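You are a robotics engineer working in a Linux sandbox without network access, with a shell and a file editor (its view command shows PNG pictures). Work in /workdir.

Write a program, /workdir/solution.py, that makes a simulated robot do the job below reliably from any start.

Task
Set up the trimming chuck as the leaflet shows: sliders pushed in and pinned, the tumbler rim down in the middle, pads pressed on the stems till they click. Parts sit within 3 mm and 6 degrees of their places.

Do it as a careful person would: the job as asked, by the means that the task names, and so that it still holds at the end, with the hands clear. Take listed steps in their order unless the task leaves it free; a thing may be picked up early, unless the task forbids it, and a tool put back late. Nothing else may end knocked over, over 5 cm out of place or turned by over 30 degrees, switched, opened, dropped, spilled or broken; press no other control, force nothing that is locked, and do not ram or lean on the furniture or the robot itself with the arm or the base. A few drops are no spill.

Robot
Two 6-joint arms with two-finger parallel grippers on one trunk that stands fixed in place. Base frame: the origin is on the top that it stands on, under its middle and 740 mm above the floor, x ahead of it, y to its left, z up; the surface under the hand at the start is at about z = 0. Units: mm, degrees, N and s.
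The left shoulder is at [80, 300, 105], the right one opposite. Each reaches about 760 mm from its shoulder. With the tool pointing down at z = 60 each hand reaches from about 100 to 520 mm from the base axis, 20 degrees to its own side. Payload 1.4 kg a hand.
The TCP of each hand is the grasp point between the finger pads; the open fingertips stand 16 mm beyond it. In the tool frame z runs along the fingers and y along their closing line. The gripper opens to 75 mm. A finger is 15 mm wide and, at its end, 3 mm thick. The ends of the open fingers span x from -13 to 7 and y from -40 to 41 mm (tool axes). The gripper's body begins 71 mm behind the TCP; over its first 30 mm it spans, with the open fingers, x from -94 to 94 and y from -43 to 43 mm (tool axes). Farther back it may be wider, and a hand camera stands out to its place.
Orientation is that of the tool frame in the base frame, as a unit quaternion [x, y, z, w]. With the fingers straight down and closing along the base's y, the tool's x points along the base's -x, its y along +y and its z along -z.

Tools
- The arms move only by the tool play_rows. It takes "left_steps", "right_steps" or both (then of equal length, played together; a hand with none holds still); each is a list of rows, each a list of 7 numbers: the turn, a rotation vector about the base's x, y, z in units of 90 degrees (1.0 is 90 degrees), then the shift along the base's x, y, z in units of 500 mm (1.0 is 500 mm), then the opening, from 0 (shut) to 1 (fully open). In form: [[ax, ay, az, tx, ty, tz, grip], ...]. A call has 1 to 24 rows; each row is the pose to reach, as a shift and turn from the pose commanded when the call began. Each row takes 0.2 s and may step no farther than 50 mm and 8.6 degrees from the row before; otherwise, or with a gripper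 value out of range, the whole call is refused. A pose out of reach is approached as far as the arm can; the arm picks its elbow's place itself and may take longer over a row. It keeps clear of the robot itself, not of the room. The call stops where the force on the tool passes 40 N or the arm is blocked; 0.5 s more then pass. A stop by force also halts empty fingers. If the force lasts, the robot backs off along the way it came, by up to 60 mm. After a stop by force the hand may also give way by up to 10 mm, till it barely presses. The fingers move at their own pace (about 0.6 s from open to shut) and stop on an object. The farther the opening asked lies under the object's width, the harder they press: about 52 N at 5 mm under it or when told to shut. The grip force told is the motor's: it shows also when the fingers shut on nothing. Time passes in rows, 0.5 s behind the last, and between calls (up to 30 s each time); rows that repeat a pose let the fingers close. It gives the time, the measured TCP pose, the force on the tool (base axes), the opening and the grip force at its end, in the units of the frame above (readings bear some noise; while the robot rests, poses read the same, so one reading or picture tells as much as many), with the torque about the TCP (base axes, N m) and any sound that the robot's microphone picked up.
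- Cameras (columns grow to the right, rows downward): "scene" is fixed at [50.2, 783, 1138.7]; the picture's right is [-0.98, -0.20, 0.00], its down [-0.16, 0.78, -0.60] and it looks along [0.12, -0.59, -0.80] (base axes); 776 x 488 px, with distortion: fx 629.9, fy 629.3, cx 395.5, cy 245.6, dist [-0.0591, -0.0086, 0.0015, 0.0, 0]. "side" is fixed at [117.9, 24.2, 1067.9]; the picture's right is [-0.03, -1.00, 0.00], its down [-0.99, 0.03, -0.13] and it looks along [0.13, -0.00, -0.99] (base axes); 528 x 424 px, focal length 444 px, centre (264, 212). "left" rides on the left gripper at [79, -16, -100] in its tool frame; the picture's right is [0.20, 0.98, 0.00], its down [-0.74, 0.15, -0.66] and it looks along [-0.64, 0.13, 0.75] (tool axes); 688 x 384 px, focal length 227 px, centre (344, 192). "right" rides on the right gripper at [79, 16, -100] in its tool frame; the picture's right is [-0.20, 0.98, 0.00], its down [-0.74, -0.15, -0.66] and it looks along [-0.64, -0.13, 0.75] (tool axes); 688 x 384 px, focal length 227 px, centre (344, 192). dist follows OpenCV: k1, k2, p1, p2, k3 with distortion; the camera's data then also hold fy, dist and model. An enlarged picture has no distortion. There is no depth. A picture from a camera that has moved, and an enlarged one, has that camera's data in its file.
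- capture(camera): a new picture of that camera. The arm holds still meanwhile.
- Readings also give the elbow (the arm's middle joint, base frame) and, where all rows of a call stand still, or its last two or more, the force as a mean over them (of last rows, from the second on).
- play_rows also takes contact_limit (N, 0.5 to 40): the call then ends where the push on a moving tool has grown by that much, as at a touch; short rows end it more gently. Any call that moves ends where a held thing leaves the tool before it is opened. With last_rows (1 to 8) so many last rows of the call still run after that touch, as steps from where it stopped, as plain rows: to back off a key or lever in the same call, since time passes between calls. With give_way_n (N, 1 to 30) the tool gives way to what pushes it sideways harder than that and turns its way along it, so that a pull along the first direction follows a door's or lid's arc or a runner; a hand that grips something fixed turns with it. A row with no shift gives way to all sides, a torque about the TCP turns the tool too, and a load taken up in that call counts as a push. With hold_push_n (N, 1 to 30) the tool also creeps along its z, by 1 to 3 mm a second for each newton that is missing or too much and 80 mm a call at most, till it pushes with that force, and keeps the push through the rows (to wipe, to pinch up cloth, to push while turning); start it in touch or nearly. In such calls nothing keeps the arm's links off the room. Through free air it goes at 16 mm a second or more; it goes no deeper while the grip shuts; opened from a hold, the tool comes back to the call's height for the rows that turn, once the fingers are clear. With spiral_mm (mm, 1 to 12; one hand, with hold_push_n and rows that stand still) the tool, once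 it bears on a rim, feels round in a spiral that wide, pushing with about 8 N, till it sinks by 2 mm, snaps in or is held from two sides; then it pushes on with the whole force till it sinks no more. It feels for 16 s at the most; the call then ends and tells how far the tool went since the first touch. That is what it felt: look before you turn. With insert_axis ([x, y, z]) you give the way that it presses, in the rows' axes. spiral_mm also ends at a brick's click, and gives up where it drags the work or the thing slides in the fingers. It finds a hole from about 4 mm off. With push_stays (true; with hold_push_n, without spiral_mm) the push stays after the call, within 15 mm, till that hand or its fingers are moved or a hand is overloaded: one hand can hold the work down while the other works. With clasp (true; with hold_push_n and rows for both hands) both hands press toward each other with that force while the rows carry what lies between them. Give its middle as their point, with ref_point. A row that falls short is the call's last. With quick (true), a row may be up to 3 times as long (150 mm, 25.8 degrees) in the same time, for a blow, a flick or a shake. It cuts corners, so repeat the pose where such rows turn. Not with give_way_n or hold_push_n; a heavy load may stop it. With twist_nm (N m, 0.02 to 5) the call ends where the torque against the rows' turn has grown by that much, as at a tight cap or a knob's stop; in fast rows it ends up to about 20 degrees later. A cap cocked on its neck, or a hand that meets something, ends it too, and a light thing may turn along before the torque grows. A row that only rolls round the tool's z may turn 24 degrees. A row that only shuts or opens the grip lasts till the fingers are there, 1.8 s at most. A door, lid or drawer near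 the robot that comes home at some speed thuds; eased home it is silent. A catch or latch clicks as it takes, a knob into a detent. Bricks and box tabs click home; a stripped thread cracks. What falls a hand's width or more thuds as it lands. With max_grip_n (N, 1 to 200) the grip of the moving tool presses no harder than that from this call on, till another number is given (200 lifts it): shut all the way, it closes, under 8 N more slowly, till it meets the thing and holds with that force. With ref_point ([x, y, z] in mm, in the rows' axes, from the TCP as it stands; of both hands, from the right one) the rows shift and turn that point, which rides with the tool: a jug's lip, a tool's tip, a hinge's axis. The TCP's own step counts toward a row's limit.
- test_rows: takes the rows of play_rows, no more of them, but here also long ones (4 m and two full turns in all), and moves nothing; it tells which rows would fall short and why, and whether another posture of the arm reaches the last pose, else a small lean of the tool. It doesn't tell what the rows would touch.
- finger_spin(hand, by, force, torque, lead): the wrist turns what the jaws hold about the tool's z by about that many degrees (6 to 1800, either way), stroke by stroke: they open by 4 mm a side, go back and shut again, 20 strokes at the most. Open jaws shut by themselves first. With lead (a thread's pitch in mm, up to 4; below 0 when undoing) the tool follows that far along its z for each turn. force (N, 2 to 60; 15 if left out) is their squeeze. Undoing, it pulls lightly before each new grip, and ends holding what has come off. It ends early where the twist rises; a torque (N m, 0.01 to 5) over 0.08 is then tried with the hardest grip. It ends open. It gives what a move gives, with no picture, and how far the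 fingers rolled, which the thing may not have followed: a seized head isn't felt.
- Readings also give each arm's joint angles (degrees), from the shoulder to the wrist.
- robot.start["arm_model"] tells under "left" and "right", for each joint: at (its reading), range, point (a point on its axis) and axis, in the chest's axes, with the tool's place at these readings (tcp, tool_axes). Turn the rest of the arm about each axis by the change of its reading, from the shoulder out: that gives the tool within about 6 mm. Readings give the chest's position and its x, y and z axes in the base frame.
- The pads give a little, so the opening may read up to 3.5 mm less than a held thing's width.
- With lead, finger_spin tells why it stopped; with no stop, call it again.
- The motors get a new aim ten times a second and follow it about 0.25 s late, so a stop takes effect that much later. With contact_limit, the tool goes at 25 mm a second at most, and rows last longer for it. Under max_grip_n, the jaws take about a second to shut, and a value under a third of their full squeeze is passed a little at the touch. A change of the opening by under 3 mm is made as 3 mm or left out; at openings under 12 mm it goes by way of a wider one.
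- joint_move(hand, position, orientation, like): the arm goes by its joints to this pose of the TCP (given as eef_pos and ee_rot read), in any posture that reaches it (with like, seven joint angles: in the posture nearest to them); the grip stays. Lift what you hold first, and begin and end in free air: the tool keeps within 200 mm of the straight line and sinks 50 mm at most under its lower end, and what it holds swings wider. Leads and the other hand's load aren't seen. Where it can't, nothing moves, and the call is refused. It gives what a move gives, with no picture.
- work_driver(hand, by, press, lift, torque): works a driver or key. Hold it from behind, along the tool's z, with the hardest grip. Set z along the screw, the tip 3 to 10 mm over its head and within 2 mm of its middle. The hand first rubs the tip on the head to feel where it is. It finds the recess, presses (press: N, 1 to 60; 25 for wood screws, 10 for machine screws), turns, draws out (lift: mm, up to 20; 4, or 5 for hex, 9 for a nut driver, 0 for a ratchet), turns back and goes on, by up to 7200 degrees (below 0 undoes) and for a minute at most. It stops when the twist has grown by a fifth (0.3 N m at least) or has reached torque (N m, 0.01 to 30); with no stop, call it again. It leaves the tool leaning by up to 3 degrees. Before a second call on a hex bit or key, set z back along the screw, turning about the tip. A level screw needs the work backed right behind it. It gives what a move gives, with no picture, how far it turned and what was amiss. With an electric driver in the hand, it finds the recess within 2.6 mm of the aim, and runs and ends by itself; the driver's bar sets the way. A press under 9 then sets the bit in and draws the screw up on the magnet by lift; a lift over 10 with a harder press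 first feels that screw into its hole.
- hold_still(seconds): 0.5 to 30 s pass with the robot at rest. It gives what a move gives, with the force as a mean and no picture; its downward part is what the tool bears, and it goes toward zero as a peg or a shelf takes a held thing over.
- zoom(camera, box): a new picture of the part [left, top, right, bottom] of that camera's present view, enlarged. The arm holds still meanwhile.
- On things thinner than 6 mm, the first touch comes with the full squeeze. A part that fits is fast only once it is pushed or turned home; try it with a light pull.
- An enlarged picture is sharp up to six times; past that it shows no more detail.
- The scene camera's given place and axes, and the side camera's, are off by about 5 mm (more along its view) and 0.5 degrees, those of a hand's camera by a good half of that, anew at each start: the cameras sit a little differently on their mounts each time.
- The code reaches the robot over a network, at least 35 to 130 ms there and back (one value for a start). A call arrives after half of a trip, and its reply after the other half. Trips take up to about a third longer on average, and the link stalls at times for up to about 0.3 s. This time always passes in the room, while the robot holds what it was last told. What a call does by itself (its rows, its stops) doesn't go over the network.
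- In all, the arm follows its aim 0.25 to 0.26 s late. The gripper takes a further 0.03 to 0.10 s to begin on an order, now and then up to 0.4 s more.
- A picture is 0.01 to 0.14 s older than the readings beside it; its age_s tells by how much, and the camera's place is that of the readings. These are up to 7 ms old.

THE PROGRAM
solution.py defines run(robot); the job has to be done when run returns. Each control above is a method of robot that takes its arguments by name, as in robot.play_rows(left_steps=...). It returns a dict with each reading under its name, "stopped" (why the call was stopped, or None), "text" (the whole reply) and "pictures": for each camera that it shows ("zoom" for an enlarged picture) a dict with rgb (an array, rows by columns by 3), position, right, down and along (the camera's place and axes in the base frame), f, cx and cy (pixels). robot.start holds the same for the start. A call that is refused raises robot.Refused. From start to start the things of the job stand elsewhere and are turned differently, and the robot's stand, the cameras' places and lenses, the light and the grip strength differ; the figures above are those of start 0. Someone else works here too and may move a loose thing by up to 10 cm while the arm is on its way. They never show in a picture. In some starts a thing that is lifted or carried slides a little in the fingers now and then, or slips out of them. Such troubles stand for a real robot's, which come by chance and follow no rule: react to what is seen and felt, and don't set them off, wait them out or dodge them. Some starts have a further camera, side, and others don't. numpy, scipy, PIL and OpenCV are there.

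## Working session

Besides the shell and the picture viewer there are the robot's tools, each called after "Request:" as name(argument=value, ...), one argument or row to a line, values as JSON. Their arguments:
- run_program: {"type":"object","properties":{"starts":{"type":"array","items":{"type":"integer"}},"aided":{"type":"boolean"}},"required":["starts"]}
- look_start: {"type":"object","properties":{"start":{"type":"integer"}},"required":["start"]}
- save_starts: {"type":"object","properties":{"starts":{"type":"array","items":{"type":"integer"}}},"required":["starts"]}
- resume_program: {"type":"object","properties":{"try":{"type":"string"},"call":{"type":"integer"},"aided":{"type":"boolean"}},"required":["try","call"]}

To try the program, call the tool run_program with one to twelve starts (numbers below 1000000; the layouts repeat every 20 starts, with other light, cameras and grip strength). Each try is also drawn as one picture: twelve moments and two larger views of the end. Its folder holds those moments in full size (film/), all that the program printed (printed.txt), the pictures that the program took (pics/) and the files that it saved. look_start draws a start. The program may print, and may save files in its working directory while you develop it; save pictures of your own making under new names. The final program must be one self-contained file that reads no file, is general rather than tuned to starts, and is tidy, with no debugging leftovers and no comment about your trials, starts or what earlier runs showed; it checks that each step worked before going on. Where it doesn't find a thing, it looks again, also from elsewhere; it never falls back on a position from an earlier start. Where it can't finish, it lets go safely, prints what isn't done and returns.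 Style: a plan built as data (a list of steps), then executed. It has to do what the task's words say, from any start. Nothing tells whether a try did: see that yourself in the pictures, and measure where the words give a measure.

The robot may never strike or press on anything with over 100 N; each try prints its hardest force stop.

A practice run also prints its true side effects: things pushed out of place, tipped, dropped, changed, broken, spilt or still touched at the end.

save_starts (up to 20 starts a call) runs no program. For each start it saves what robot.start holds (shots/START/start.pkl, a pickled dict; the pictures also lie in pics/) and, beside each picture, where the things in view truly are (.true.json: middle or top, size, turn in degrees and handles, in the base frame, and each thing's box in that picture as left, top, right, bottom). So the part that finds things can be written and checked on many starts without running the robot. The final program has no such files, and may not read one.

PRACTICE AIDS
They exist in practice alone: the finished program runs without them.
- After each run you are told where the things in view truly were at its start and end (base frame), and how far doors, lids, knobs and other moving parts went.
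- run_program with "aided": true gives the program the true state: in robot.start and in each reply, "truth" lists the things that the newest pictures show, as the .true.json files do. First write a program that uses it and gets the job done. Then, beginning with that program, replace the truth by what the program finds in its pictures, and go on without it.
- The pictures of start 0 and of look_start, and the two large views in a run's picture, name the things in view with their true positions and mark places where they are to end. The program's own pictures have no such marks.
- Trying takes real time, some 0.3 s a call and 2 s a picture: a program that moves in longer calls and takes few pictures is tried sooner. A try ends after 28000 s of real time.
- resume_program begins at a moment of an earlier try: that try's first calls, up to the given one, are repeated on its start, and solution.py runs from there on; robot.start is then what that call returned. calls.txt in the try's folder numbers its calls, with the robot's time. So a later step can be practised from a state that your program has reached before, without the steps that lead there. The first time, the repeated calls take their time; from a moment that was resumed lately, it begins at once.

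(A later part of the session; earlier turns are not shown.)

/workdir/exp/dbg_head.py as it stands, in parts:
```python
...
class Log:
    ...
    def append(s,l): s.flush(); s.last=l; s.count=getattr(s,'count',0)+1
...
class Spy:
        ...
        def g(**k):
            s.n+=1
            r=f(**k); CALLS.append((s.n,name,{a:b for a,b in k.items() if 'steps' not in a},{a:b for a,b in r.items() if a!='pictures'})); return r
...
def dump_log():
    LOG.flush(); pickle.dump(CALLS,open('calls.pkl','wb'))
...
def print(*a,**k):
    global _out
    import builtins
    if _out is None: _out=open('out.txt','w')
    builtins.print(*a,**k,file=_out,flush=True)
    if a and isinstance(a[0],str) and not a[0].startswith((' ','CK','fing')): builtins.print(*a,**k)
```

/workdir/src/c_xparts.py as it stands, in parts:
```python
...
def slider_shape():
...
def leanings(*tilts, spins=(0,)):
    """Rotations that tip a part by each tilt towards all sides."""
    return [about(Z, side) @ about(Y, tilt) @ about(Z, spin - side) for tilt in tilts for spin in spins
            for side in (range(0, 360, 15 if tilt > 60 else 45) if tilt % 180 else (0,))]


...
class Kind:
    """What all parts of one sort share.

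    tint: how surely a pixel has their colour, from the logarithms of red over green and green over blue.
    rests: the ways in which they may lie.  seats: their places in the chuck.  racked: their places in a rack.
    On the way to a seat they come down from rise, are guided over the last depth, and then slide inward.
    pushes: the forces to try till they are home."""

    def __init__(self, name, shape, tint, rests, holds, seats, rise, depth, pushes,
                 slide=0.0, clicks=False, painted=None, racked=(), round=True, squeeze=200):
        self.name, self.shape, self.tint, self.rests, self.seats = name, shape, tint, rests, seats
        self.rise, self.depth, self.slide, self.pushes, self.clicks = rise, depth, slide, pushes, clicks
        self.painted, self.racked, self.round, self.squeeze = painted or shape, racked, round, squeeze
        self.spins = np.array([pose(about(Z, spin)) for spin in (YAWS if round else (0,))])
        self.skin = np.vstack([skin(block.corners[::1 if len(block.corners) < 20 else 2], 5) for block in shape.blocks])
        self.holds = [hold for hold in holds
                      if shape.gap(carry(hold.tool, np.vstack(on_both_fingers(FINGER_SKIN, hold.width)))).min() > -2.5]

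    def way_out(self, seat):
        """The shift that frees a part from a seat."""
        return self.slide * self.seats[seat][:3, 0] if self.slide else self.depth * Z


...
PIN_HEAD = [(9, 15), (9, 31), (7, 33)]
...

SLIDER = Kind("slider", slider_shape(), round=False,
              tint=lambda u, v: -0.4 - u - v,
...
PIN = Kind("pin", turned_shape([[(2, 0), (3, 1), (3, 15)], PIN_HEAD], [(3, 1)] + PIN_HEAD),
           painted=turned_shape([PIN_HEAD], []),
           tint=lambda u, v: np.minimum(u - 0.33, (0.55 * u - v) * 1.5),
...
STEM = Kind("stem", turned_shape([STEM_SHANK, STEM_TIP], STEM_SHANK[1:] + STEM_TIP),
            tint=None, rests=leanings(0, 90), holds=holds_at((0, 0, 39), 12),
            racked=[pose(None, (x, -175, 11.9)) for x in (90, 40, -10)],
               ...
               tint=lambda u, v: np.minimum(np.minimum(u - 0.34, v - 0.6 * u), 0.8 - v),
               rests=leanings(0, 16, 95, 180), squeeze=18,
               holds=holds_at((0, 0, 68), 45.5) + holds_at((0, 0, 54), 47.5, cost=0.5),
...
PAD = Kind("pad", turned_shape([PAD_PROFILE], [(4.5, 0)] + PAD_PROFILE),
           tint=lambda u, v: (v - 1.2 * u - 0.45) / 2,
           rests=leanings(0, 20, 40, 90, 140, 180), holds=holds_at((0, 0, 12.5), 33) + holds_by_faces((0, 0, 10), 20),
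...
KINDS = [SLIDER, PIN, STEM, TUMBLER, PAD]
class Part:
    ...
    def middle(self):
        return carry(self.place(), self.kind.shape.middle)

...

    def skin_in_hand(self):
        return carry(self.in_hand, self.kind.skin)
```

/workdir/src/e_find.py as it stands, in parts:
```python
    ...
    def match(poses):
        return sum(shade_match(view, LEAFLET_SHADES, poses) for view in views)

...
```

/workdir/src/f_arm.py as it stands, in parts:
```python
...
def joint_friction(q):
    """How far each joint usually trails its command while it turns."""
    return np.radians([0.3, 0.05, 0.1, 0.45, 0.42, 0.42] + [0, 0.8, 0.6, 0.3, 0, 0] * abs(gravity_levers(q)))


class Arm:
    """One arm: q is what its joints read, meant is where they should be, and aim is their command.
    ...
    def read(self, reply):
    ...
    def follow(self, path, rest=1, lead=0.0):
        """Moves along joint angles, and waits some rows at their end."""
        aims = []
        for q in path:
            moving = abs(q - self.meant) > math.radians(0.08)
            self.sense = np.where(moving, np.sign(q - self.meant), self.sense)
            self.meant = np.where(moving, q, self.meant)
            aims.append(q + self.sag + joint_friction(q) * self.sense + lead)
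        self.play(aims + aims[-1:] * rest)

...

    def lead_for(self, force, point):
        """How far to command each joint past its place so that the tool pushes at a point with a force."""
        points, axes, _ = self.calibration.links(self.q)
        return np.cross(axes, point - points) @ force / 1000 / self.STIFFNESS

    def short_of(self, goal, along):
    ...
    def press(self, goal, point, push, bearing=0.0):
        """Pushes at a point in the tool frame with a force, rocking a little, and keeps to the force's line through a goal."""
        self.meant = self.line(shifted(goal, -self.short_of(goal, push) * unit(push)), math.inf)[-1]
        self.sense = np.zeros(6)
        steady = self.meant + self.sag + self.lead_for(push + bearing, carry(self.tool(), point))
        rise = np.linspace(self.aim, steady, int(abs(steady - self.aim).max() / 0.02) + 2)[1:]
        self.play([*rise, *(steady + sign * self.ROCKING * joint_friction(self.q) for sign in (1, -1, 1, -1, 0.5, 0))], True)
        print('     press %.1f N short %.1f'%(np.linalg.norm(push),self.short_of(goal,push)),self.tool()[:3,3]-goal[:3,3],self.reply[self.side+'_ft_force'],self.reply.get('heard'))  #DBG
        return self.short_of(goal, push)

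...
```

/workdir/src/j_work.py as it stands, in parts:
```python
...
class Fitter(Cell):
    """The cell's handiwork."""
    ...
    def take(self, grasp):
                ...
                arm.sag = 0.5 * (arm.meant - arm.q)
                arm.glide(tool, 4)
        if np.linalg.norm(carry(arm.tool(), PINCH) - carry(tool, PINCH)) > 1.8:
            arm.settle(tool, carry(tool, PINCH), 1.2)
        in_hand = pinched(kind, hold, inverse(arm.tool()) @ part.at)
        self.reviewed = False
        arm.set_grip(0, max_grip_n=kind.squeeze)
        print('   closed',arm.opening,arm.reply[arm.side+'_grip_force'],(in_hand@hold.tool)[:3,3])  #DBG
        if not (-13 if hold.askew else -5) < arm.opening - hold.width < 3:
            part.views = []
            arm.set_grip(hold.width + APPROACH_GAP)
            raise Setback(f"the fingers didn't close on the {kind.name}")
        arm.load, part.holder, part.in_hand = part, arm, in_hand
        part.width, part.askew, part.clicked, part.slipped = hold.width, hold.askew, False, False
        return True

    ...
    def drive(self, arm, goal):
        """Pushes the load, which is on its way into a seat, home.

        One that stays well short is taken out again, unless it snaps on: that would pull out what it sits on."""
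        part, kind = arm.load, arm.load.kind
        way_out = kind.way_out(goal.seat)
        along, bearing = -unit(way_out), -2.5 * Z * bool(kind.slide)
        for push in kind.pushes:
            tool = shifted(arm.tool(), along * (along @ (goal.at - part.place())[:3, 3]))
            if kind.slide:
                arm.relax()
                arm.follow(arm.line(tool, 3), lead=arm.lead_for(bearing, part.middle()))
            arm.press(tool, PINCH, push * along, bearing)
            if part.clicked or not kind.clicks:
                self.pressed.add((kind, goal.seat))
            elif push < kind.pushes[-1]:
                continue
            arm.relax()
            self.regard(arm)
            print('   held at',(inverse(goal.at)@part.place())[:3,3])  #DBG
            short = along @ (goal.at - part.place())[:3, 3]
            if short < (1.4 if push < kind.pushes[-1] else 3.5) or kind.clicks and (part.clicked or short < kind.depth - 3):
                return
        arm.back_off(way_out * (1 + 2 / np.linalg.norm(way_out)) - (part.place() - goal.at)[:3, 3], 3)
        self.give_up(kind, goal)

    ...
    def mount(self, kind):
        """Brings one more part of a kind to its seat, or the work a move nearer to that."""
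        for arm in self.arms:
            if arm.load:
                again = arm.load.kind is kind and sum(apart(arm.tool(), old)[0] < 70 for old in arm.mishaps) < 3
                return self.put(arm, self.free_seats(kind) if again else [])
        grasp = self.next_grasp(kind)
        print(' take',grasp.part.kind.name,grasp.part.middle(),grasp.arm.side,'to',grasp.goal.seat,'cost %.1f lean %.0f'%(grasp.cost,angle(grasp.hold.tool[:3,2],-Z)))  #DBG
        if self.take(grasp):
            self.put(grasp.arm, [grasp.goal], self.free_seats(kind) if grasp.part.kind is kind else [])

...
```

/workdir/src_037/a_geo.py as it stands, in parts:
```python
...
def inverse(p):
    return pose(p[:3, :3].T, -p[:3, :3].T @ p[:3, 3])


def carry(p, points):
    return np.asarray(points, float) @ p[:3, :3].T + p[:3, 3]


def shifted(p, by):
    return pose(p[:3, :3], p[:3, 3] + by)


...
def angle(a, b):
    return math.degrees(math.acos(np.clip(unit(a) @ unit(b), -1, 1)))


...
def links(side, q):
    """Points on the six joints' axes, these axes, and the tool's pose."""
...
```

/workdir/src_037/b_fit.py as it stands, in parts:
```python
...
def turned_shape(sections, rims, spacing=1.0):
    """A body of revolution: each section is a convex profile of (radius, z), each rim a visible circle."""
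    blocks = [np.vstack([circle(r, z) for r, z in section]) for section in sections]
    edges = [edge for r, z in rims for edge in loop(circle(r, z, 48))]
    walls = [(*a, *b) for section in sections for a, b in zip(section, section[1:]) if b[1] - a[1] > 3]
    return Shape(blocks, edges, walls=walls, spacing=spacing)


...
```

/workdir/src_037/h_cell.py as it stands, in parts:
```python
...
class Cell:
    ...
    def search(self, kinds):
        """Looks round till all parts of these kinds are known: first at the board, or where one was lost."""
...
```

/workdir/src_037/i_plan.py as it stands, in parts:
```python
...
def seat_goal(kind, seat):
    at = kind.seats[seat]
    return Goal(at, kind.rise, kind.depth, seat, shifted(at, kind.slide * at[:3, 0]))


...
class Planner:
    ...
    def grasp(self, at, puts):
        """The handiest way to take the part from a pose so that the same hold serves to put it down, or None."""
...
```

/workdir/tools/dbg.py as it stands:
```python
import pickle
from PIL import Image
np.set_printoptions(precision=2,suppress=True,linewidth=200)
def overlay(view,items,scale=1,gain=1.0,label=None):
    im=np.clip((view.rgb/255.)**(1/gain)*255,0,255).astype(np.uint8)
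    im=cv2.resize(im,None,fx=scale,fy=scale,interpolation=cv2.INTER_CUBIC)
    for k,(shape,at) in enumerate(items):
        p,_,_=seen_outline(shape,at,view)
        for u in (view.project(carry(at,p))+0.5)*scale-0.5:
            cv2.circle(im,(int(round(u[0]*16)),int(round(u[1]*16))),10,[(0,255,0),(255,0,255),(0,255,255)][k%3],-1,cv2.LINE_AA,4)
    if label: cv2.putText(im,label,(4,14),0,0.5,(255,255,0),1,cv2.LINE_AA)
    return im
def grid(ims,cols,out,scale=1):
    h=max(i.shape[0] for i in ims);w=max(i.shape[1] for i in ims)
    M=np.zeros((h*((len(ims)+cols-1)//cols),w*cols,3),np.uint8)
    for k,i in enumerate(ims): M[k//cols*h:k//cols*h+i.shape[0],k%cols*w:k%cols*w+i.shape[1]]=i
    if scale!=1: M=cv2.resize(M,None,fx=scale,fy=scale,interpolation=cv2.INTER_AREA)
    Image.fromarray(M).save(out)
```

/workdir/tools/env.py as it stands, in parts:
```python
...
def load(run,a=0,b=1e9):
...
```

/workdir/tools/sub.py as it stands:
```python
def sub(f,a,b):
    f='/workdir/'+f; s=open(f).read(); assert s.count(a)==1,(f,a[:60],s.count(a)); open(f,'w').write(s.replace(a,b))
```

```bash
cd /workdir && cat tools/why.py tools/cv.py tools/env.py; python tools/why.py runs/039_start216 2>&1 | cut -c1-400 | head -30
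```

```text
import pickle,re,glob,sys,numpy as np
for f in sorted(glob.glob('/workdir/runs/%s*/calls.pkl'%sys.argv[1])):
    C=pickle.load(open(f,'rb'))
    for i,(n,name,k,r) in enumerate(C):
        for line in r.get('text','').split('\n'):
            if 'out of reach' in line or 'leant' in line or 'stopped' in line:
                s='left' if 'left' in line else 'right'
                print(f[14:25],n,re.sub(r'hand out of reach, approached as far as the arm can: row \d+|; the commanded pose.*','',line)[:120],np.round(r[s+'_eef_pos']),np.round(r[s+'_joint angles']))
# cv.py RUN "first:last"(call numbers) [w|p|f] [step] : close views with fitted outlines; w = wide
exec(open('tools/env.py').read())
a,b=map(int,sys.argv[2].split(':')[:2]); st=int((sys.argv[2].split(':')+['1'])[2])
lg=[l for l in load(sys.argv[1],a,b) if 'views' in l][::st][:9]; K={k.name:k for k in KINDS}
wide='w' in sys.argv[3:]; plain='p' in sys.argv[3:]; ims=[]
for i,l in enumerate(lg):
    v=l['views'][0 if wide else -1]
    items=[(K[n].shape,at) for n,at in l.get('fitted',[])]+([(K[n].shape,at) for n,at,*_ in l['parts']] if wide else [])
    if 'f' in sys.argv[3:]: items.append((FIXTURE,HERE))
    im=overlay(v,[] if plain else items,label='#%d %s reg %.2f'%(l['n'],l['side'][0],l['fit']['support']),gain=1.3)
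    ims.append(cv2.resize(im,(688,384),interpolation=cv2.INTER_AREA))
print([l['n'] for l in lg]); grid(ims,3 if len(ims)>4 else 2,'v/a.png',.7 if len(ims)>4 else 1)
import glob,time,json,sys,os
LOG=[]
for f in sorted(glob.glob('/workdir/src/*.py')): exec(compile(open(f).read(),f,'exec'))
exec(open('/workdir/tools/dbg.py').read())
def rd(r,s): return pose(Rotation.from_quat(r[s+'_ee_rot']).as_matrix(),r[s+'_eef_pos'])
def mkview(d):
    v=View.__new__(View); v.rgb=cv2.imdecode(d['jpg'],1); v.f,v.cx,v.cy,v.camera=d['f'],d['cx'],d['cy'],d['camera']
    v.height,v.width=v.rgb.shape[:2]; v.screens=[]; v.valid=True; v.layers={}; v.cast=d.get('cast',np.zeros(2)); return v
def load(run,a=0,b=1e9):
    f=open(glob.glob(f'/workdir/runs/{run}*/log.pkl')[0],'rb'); lg=[]
    try:
        while 1: x=pickle.load(f); lg+=x if isinstance(x,list) else [x]
    except (EOFError,pickle.UnpicklingError): pass
    lg=[l for l in lg if a<=l.get('n',a)<=b]
    for l in lg:
        if 'views' in l:
            l['views']=[mkview(d) for d in l['views']]
            if 'tool' in l:
                for v in l['views']: v.screens=[(hand_shape(round(l.get('width',75))),l['tool'],1.0)]
    return lg
def loadck(path):
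    import types; m=types.ModuleType('<run_path>'); m.__dict__.update(globals()); sys.modules['<run_path>']=m
    class FR: n=0
    class Up(pickle.Unpickler):
        def persistent_load(s,p):
            if p=='robot': return FR()
            if p in('layers','reply'): return {}
            k=[k for k in KINDS if k.name==p[1:]][0]; return k if p[0]=='K' else k.shape
    return Up(open(glob.glob('/workdir/runs/%s*/ck_%s.pkl'%path)[0],'rb')).load()
```

```bash
cd /workdir && python tools/why.py 039_start216 2>&1 | cut -c1-300 | head -30; python - <<'EOF'
import pickle,numpy as np
C=pickle.load(open('/workdir/runs/039_start216/calls.pkl','rb'))
for n,name,k,r in C:
    if 'left the tool' in str(r.get('stopped')):
        for m,nm,kk,rr in C[n-4:n+2]:
            print(m,nm,kk,rr.get('left_eef_pos'),rr.get('left_opening'),rr.get('left_grip_force'),rr.get('left_ft_force'),rr.get('heard'))
EOF
```

```text
039_start21 295 stopped in row 6 (left hand): the held thing left the tool [ 103. -162.   78.] [ 87.  23.   0.  90.  43. 110.  81.]
039_start21 303 left  (row 3: the arm would meet the robot's body; short by 8.0 mm and 1.0 degrees) [  91. -173.   73.] [ 88.  26.   0.  86.  44. 108.  75.]
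039_start21 312 left  (row 6: the arm would meet the robot's body; short by 5.0 mm and 0.0 degrees) [ 100. -178.   56.] [ 85.  18.   0. 109.  13. 104.  74.]
039_start21 322 left  (row 6: the arm would meet the robot's body; short by 5.0 mm and 0.0 degrees) [ 100. -182.   55.] [ 85.  19.   0. 108.  13. 103.  74.]
292 zoom {'camera': 'left', 'box': [125, 68, 533, 296]} None None None None None
293 play_rows {} [104.7, -161.2, 45.2] 62.5 0.1 [-0.6, -3.8, -0.2] None
294 play_rows {'max_grip_n': 18} [104.7, -161.1, 44.6] 47.2 16.0 [-0.3, -2.8, -0.1] None
295 play_rows {} [103.3, -161.9, 78.3] 17.6 0.1 [0.6, 0.2, -0.4] None
296 joint_move {'hand': 'left', 'position': [103.29999999999995, -161.9, 78.29999999999995], 'orientation': [0.008999248594112318, 0.9649194325909276, -0.18098488839270246, 0.18998413698681474]} [103.4, -161.9, 78.1] 5.5 0.0 [0.0, 0.4, 0.2] None
297 play_rows {} [103.2, -162.0, 78.2] 0.0 0.2 [0.6, 0.3, 0.6] None
```

```bash
cd /workdir && ls runs/038_start219/pics | awk -F_ '$1>=300 && $1<=350' | grep png | tr '\n' ' '; ls runs/038_start219/pics | tail -4; ls runs/038_start219/film; awk '/take tumbler/{f=1} f' runs/039_start219/out.txt | grep -v "^CK" | cut -c1-170 | head -24
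```

```text
304_right.png 305_zoom.png 307_right.png 308_zoom.png 314_right.png 315_zoom.png 319_right.png 320_zoom.png 322_right.png 323_zoom.png 326_right.png 327_zoom.png 331_right.png 332_zoom.png 334_right.png 335_zoom.png 342_right.png 343_zoom.png 346_right.png 347_zoom.png 518_right.json
518_right.png
519_zoom.json
519_zoom.png
00_0s.png
01_29s.png
02_68s.png
03_106s.png
04_143s.png
05_179s.png
06_227s.png
07_283s.png
08_353s.png
09_490s.png
10_612s.png
11_719s.png
 take tumbler [-167.92 -180.32   48.03] left to 0 cost 6.1 lean 45
   id tumbler known [-168. -180.   49.] tilt 15 merit 0.67 views 3
   id tumbler known [-163. -178.   49.] tilt 16 merit 0.81 views 3
   study tumbler [-163.04 -178.12   48.75] tilt 16 merit 0.81 first 0.49 
   id tumbler known [-163. -177.   49.] tilt 16 merit 0.72 views 3
   study tumbler [-162.76 -177.47   49.12] tilt 16 merit 0.72 first 0.65 
   closed 45.6 16.3 [ 0.26  0.   -1.6 ]
   regard 0.87 226 [-4.08 -0.03  5.19] [-0.18  0.28  0.18] trim [-1.53 -0.12  0.91]
   regard 0.85 223 [-0.16  0.03  0.32] [ 0.03  0.16 -0.03] trim [-1.52  0.32  0.56]
 put tumbler 0 [ 0.  0. 28.] tilt 0
     approach [-4.37  4.71 -6.93] [ 0.45 -1.08  3.67 -3.85 -1.49 -1.54]
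   regard 0.86 216 [-0.03  0.01 -0.03] [-0.03  1.26  0.02] trim [-0.41  0.16 -0.08]
     approach [-2.49  2.86 -2.92] [ 0.44 -0.98  3.58 -3.86 -1.49 -1.53]
     approach [-1.32  2.36 -0.84] [ 0.44 -0.98  3.58 -3.86 -1.49 -1.53]
     approach [-0.16  0.64 -1.3 ] [ 0.44 -0.98  3.58 -3.86 -1.49 -1.53]
     slid [ 1.44 -0.44 -0.31]
     press 3.0 N short -0.4 [ 0.14 -1.03 -0.37] [2.0, -2.3, 3.3] None
     press 3.0 N short -0.5 [-0.1  -0.1  -0.48] [0.2, 0.7, 1.9] None
   regard 0.82 137 [ 0.06 -0.08  0.11] [ 0.05 -0.03 -0.06] trim [1.51 1.11 0.16]
   held at [ 1.49 -0.22 -0.19]
   study tumbler [ 1.13  0.2  70.29] tilt 0 merit 0.85 first 0.85 seat 0 True [ 1.24  0.1  -0.21] 0.2
 take pad [ 125.44 -307.84   21.89] right to 2 cost 2.8 lean 0
   study pad [ 126.05 -308.13   21.71] tilt 0 merit 0.93 first 0.93 
   study pad [ 126.43 -308.03   21.58] tilt 0 merit 0.94 first 0.94 
```

```bash
cd /workdir && python - <<'EOF'
import cv2,glob,json,numpy as np
fs=sorted(glob.glob('runs/038_start219/pics/*_left.png'))
sel=[f for f in fs if 345<=int(f.split('/')[-1].split('_')[0])<=400]
print(sel)
for f in sel:
    j=json.load(open(f[:-4]+'.json')); print(f[-12:],np.round(j['position']))
ims=[cv2.putText(cv2.imread(f),f[-12:],(5,20),0,.7,(0,255,0),2) for f in sel[:6]]
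while len(ims)<6: ims.append(0*ims[0])
a=np.vstack([np.hstack(ims[i:i+2]) for i in (0,2,4)])
cv2.imwrite('v/a.png',cv2.resize(a,None,fx=.8,fy=.8))
EOF
```

```text
['runs/038_start219/pics/351_left.png', 'runs/038_start219/pics/356_left.png', 'runs/038_start219/pics/362_left.png', 'runs/038_start219/pics/366_left.png', 'runs/038_start219/pics/377_left.png', 'runs/038_start219/pics/380_left.png', 'runs/038_start219/pics/388_left.png']
351_left.png [227. -80. 155.]
356_left.png [ 219. -106.  116.]
362_left.png [238.  77. 200.]
366_left.png [243.  68. 161.]
377_left.png [213.  53. 136.]
380_left.png [ 259. -202.   90.]
388_left.png [ 241. -185.   86.]
```

View /workdir/v/a.png

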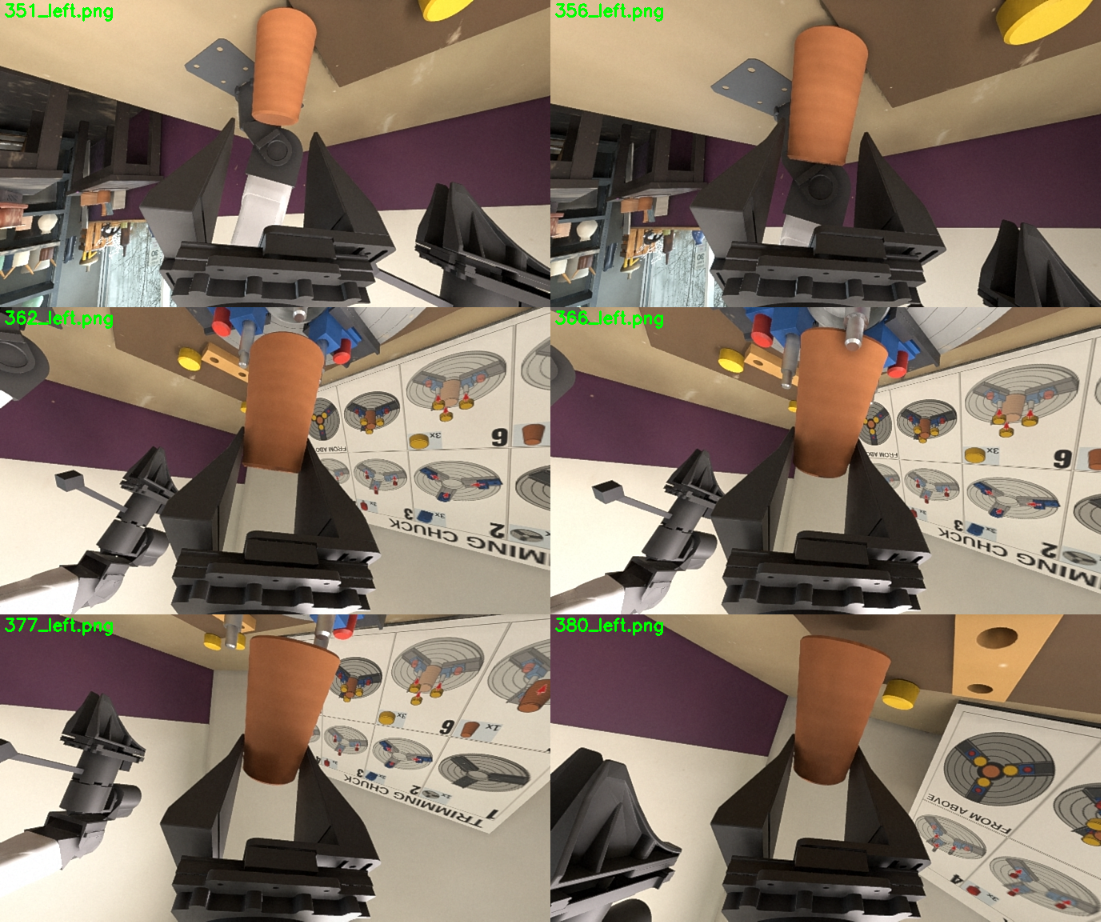

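```bash
cd /workdir && cat > tools/wt.py <<'EOF'
exec(open('tools/env.py').read())
import re
rows=[]
for f in sorted(glob.glob('runs/0[23]*/out.txt')):
    run=f.split('/')[1]
    if run<'027': continue
    L=open(f).read().split('\n')
    idx=[i for i,l in enumerate(L) if l.startswith(' put tumbler 0')]
    if not idx or not os.path.exists(f.replace('out.txt','log.pkl')): continue
    l=L[idx[0]+1]
    if 'approach' not in l: continue
    miss=np.array(re.search(r'\[([^\]]*)\]',l).group(1).split(),float)
    fl=open(f.replace('out.txt','log.pkl'),'rb'); got=None
    try:
        while 1:
            x=pickle.load(fl)
            for n,at,me,seat,held in x.get('parts',[]):
                if n=='tumbler' and held and np.hypot(*at[:2,3])<12 and 55<at[2,3]<80: got=(x,at); break
            if got: break
    except EOFError: pass
    if not got: continue
    x,at=got; q=x['q']; pts,axes,tool=links(x['side'],q)
    T=x['tool']@inverse(tool); pts=carry(T,pts); axes=axes@T[:3,:3].T
    mid=carry(at,(0,0,45)); lead=np.cross(axes,mid-pts)@(-Z)/1000/Arm.STIFFNESS
    pred=lead@np.cross(axes,at[:3,3]-pts)
    rows.append((miss,pred)); print(run,x['side'][0],miss,pred,'lean %.0f'%angle(x['tool'][:3,2],-Z))
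M=np.concatenate([r[0] for r in rows]); P=np.concatenate([r[1] for r in rows]); w=P@M/(P@P); print('weight',w,'rms',M.std(),(M-w*P).std())
EOF
python tools/wt.py 2>&1 | tail -50
```

```text
027_start51 l [-1.82  2.3  -3.64] [-1.81  1.62 -2.85] lean 18
027_start56 l [-1.7   2.17 -3.9 ] [-1.7   1.66 -2.83] lean 18
027_start63 l [-1.99 -0.12 -3.8 ] [-0.87  0.58 -2.  ] lean 9
028_start66 l [-1.58  3.76 -3.97] [-1.55  1.63 -2.72] lean 19
028_start67 l [-1.4   2.54 -4.36] [-1.79  1.64 -2.87] lean 19
028_start68 r [-2.48 -2.32 -4.  ] [-1.49 -1.99 -2.87] lean 18
028_start77 l [-1.36  2.35 -2.89] [-1.75  1.53 -2.81] lean 19
028_start79 l [-3.3   6.01 -7.83] [-3.18  4.04 -5.54] lean 43
029_start41 l [-1.66  3.3  -3.96] [-1.58  1.55 -2.76] lean 19
029_start44 l [-1.95  2.76 -4.57] [-1.75  1.69 -2.84] lean 19
029_start50 l [-2.67  2.82 -4.95] [-1.62  1.57 -2.77] lean 19
029_start52 l [-1.46  1.94 -4.29] [-1.83  1.53 -2.85] lean 19
029_start53 r [-2.09 -3.12 -4.55] [-1.4  -1.93 -3.26] lean 18
030_start54 l [ 0.05  1.43 -2.63] [-0.52  0.69 -1.85] lean 9
030_start55 r [-2.05 -2.26 -3.29] [-1.52 -1.52 -3.06] lean 19
030_start58 r [-2.19 -1.68 -4.12] [-1.67 -1.73 -3.2 ] lean 19
030_start60 l [-2.29  3.63 -6.23] [-1.75  1.65 -2.85] lean 19
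030_start62 r [-1.38 -1.74 -4.93] [-1.36 -1.88 -3.54] lean 18
031_start101 l [-2.36  2.33 -4.29] [-1.66  1.6  -2.8 ] lean 19
031_start102 r [-2.53 -2.52 -4.56] [-1.44 -1.99 -3.58] lean 19
031_start103 l [-0.68  0.68 -3.92] [-0.9   0.55 -2.01] lean 9
031_start104 l [-1.36  3.07 -3.72] [-1.78  1.71 -2.87] lean 19
031_start105 l [-2.31  2.43 -4.07] [-1.64  1.75 -2.52] lean 19
031_start106 l [-3.02  2.2  -4.31] [-1.48  1.63 -2.69] lean 19
032_start1 l [-1.3   2.67 -4.66] [-1.55  1.52 -2.75] lean 18
032_start13 r [-2.55 -2.77 -4.35] [-1.41 -1.94 -3.26] lean 19
032_start4 r [-2.94 -1.86 -4.36] [-1.38 -1.94 -3.54] lean 18
034_start1 l [-2.72  3.8  -5.14] [-1.62  1.6  -2.77] lean 19
035_start13 l [-3.62  2.53 -4.2 ] [-1.79  1.85 -2.59] lean 19
035_start15 l [-1.03  1.98 -4.47] [-1.72  1.99 -3.28] lean 19
035_start4 l [-1.47  2.21 -3.05] [-1.71  1.21 -2.75] lean 19
036_start12 l [-1.84  1.51 -3.13] [-1.81  1.56 -2.85] lean 19
036_start2 r [-2.78 -1.01 -5.13] [-1.4  -2.   -3.58] lean 19
036_start9 l [-1.02  2.4  -3.35] [-1.82  1.63 -2.85] lean 18
037_start2 l [-2.69  3.19 -4.51] [-1.68  1.55 -2.77] lean 18
037_start7 l [-2.73  3.02 -4.54] [-1.82  1.64 -2.86] lean 19
039_start207 l [-1.66  0.74 -3.53] [-1.77  1.65 -2.88] lean 19
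039_start216 l [-3.69  0.38 -7.02] [-4.31  3.97 -5.97] lean 47
039_start219 l [-4.37  4.71 -6.93] [-3.44  4.18 -5.89] lean 43
039_start227 l [-1.61  3.42 -3.92] [-1.74  1.65 -2.85] lean 19
039_start236 l [-1.86  2.2  -3.41] [-1.78  1.74 -2.87] lean 19
039_start239 l [-3.86  5.21 -7.54] [-3.21  4.07 -5.57] lean 43
weight 1.3148650021829493 rms 2.9200165850369593 0.8765093156893483
```

```bash
cd /workdir && cat > tools/wt2.py <<'EOF'
exec(open('tools/env.py').read())
import re,collections
rows=collections.defaultdict(list); K={k.name:k for k in KINDS}
for f in sorted(glob.glob('runs/0[23]*/out.txt')):
    run=f.split('/')[1]
    if not('028'<=run<'032' or run>='039'): continue
    L=open(f).read().split('\n')
    puts=[]
    for i,l in enumerate(L):
        m=re.match(r' put (\w+) (\d) ',l)
        if m and 'approach' in L[i+1]: puts.append((m.group(1),int(m.group(2)),np.array(re.search(r'\[([^\]]*)\]',L[i+1]).group(1).split(),float)))
    fl=open(f.replace('out.txt','log.pkl'),'rb'); lg=[]
    try:
        while 1: x=pickle.load(fl); x.pop('views',0); lg.append(x)
    except EOFError: pass
    done=set()
    for name,seat,miss in puts:
        if (name,seat) in done: continue
        done.add((name,seat)); k=K[name]; g=seat_goal(k,seat); above=shifted(g.landing,(g.depth+7)*Z)
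        c=[(x,at) for x in lg for n,at,me,s,held in x.get('parts',[]) if n==name and held and np.linalg.norm((at-above)[:3,3])<(10 if name=='tumbler' else 4.5)]
        if not c: continue
        x,at=c[0]; pts,axes,tool=links(x['side'],x['q']); T=x['tool']@inverse(tool); pts=carry(T,pts); axes=axes@T[:3,:3].T
        lead=np.cross(axes,carry(at,k.shape.middle)-pts)@(-Z)/1000/Arm.STIFFNESS
        rows[name].append((miss,lead@np.cross(axes,at[:3,3]-pts)))
for name,r in rows.items():
    M=np.concatenate([a[0] for a in r]); P=np.concatenate([a[1] for a in r]); w=P@M/(P@P); print(name,len(r),'weight %.2f rms %.2f -> %.2f'%(w,np.sqrt((M**2).mean()),np.sqrt(((M-w*P)**2).mean())))
EOF
python tools/wt2.py
```

```text
slider 80 weight 0.45 rms 1.02 -> 0.62
pin 80 weight 0.39 rms 0.91 -> 0.65
stem 78 weight 0.60 rms 1.41 -> 0.61
tumbler 24 weight 1.29 rms 3.11 -> 0.94
pad 76 weight 0.32 rms 1.01 -> 0.72
```

```bash
cd /workdir && python - <<'EOF'
exec(open('/workdir/tools/sub.py').read())
sub('src/c_xparts.py','''    pushes: the forces to try till they are home."""

    def __init__(self, name, shape, tint, rests, holds, seats, rise, depth, pushes,
                 slide=0.0, clicks=False, painted=None, racked=(), round=True, squeeze=200):
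        self.name, self.shape, self.tint, self.rests, self.seats = name, shape, tint, rests, seats
''','''    pushes: the forces to try till they are home.  taper: how much wider than at a hold the fingers may find them."""

    def __init__(self, name, shape, weight, tint, rests, holds, seats, rise, depth, pushes,
                 slide=0.0, clicks=False, painted=None, racked=(), round=True, squeeze=200, taper=0.0):
        self.name, self.shape, self.weight, self.taper = name, shape, weight, taper
        self.tint, self.rests, self.seats = tint, rests, seats
''')
sub('src/c_xparts.py','slider_shape(), round=False,','slider_shape(), weight=0.4, round=False,')
sub('src/c_xparts.py','''           painted=turned_shape([PIN_HEAD], []),''','''           weight=0.3, painted=turned_shape([PIN_HEAD], []),''')
sub('src/c_xparts.py','''            tint=None, rests=''','''            weight=0.6, tint=None, rests=''')
sub('src/c_xparts.py','''rests=leanings(0, 16, 95, 180), squeeze=18,''','''weight=1.3, squeeze=18, taper=3.0, rests=leanings(0, 16, 95, 180),''')
sub('src/c_xparts.py','''           tint=lambda u, v: (v - 1.2''','''           weight=0.3, tint=lambda u, v: (v - 1.2''')
sub('src/j_work.py','arm.opening - hold.width < 3:','arm.opening - hold.width < 3 + kind.taper:')
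sub('src/f_arm.py','aims.append(q + self.sag + joint_friction(q) * self.sense + lead)','aims.append(q + self.sag + self.lead_for_load(q) + joint_friction(q) * self.sense + lead)')
sub('src/f_arm.py','''    def lead_for(self, force, point):
        """How far to command each joint past its place so that the tool pushes at a point with a force."""
        points, axes, _ = self.calibration.links(self.q)
        return np.cross(axes, point - points) @ force / 1000 / self.STIFFNESS
''','''    def lead_for(self, force, point, q):
        """How far to command each joint past q so that the tool pushes with a force at a point in its own frame."""
        points, axes, tool = self.calibration.links(q)
        return np.cross(axes, carry(tool, point) - points) @ force / 1000 / self.STIFFNESS

    def lead_for_load(self, q):
        return self.lead_for(self.load.kind.weight * Z, self.load.middle_in_hand(), q) if self.load else 0.0
''')
sub('src/f_arm.py','steady = self.meant + self.sag + self.lead_for(push + bearing, carry(self.tool(), point))','steady = self.meant + self.sag + self.lead_for_load(self.q) + self.lead_for(push + bearing, point, self.q)')
sub('src/j_work.py','lead=arm.lead_for(bearing, part.middle()))','lead=arm.lead_for(bearing, part.middle_in_hand(), arm.q))')
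sub('src/c_xparts.py','''    def skin_in_hand(self):''','''    def middle_in_hand(self):
        return carry(self.in_hand, self.kind.shape.middle)

    def skin_in_hand(self):''')
sub('src/k_main.py','goes=12','goes=20')
EOF
grep -n "lead_for" src/*.py
cat > exp/slip.py <<'EOF'
import json
_cfg=json.load(open('/workdir/drop.json'))
_st=dict(rng=None,armed=False,seen={},plan=None)
_take=Fitter.take
def take(self,grasp):
    if _st['rng'] is None:
        rng=_st['rng']=np.random.default_rng(int(abs(self.robot.start['left_eef_pos'][0]*1000+self.robot.start['right_eef_pos'][2]*77777+self.robot.start['left_ft_force'][2]*1313))+_cfg['seed'])
        _st['plan']={k.name:set(rng.choice(len(k.seats),min(len(k.seats),_cfg['n'].get(k.name,0)),replace=False)) for k in KINDS}
    ok=_take(self,grasp)
    if ok:
        name=grasp.part.kind.name; i=_st['seen'].get(name,0); _st['seen'][name]=i+1
        if i in _st['plan'][name]: _st['armed']=grasp.arm.tool()[2,3]+_st['rng'].uniform(*_cfg['height'])
    return ok
Fitter.take=take
_send=Arm.send
def send(self,rows,options):
    if self.load and _st['armed']:
        ks=[k for k,row in enumerate(rows) if self.tool(row)[2,3]>_st['armed']]
        if ks:
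            _st['armed']=False
            _send(self,rows[:ks[0]+1],options)
            print('DROP',self.load.kind.name,self.load.middle())
            g=self.grip; self.grip=min(75,self.opening+_cfg['open']); _send(self,[self.aim]*3,{}); self.grip=g; _send(self,[self.aim]*2,{})
            self.load.slipped=True
            return 'the thing left the tool'
    return _send(self,rows,options)
Arm.send=send
_run=run
def run(robot):
    try: _run(Spy(robot))
    finally: dump_log(); print('  cpu',time.process_time())
EOF
echo '{"seed":1,"n":{"slider":1,"pin":1,"stem":1,"tumbler":1,"pad":1},"height":[20,40],"open":8}' > drop.json
./build.sh slip
```

```text
src/f_arm.py:137:            aims.append(q + self.sag + self.lead_for_load(q) + joint_friction(q) * self.sense + lead)
src/f_arm.py:170:    def lead_for(self, force, point, q):
src/f_arm.py:175:    def lead_for_load(self, q):
src/f_arm.py:176:        return self.lead_for(self.load.kind.weight * Z, self.load.middle_in_hand(), q) if self.load else 0.0
src/f_arm.py:185:        steady = self.meant + self.sag + self.lead_for_load(self.q) + self.lead_for(push + bearing, point, self.q)
src/j_work.py:193:                arm.follow(arm.line(tool, 3), lead=arm.lead_for(bearing, part.middle_in_hand(), arm.q))
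```

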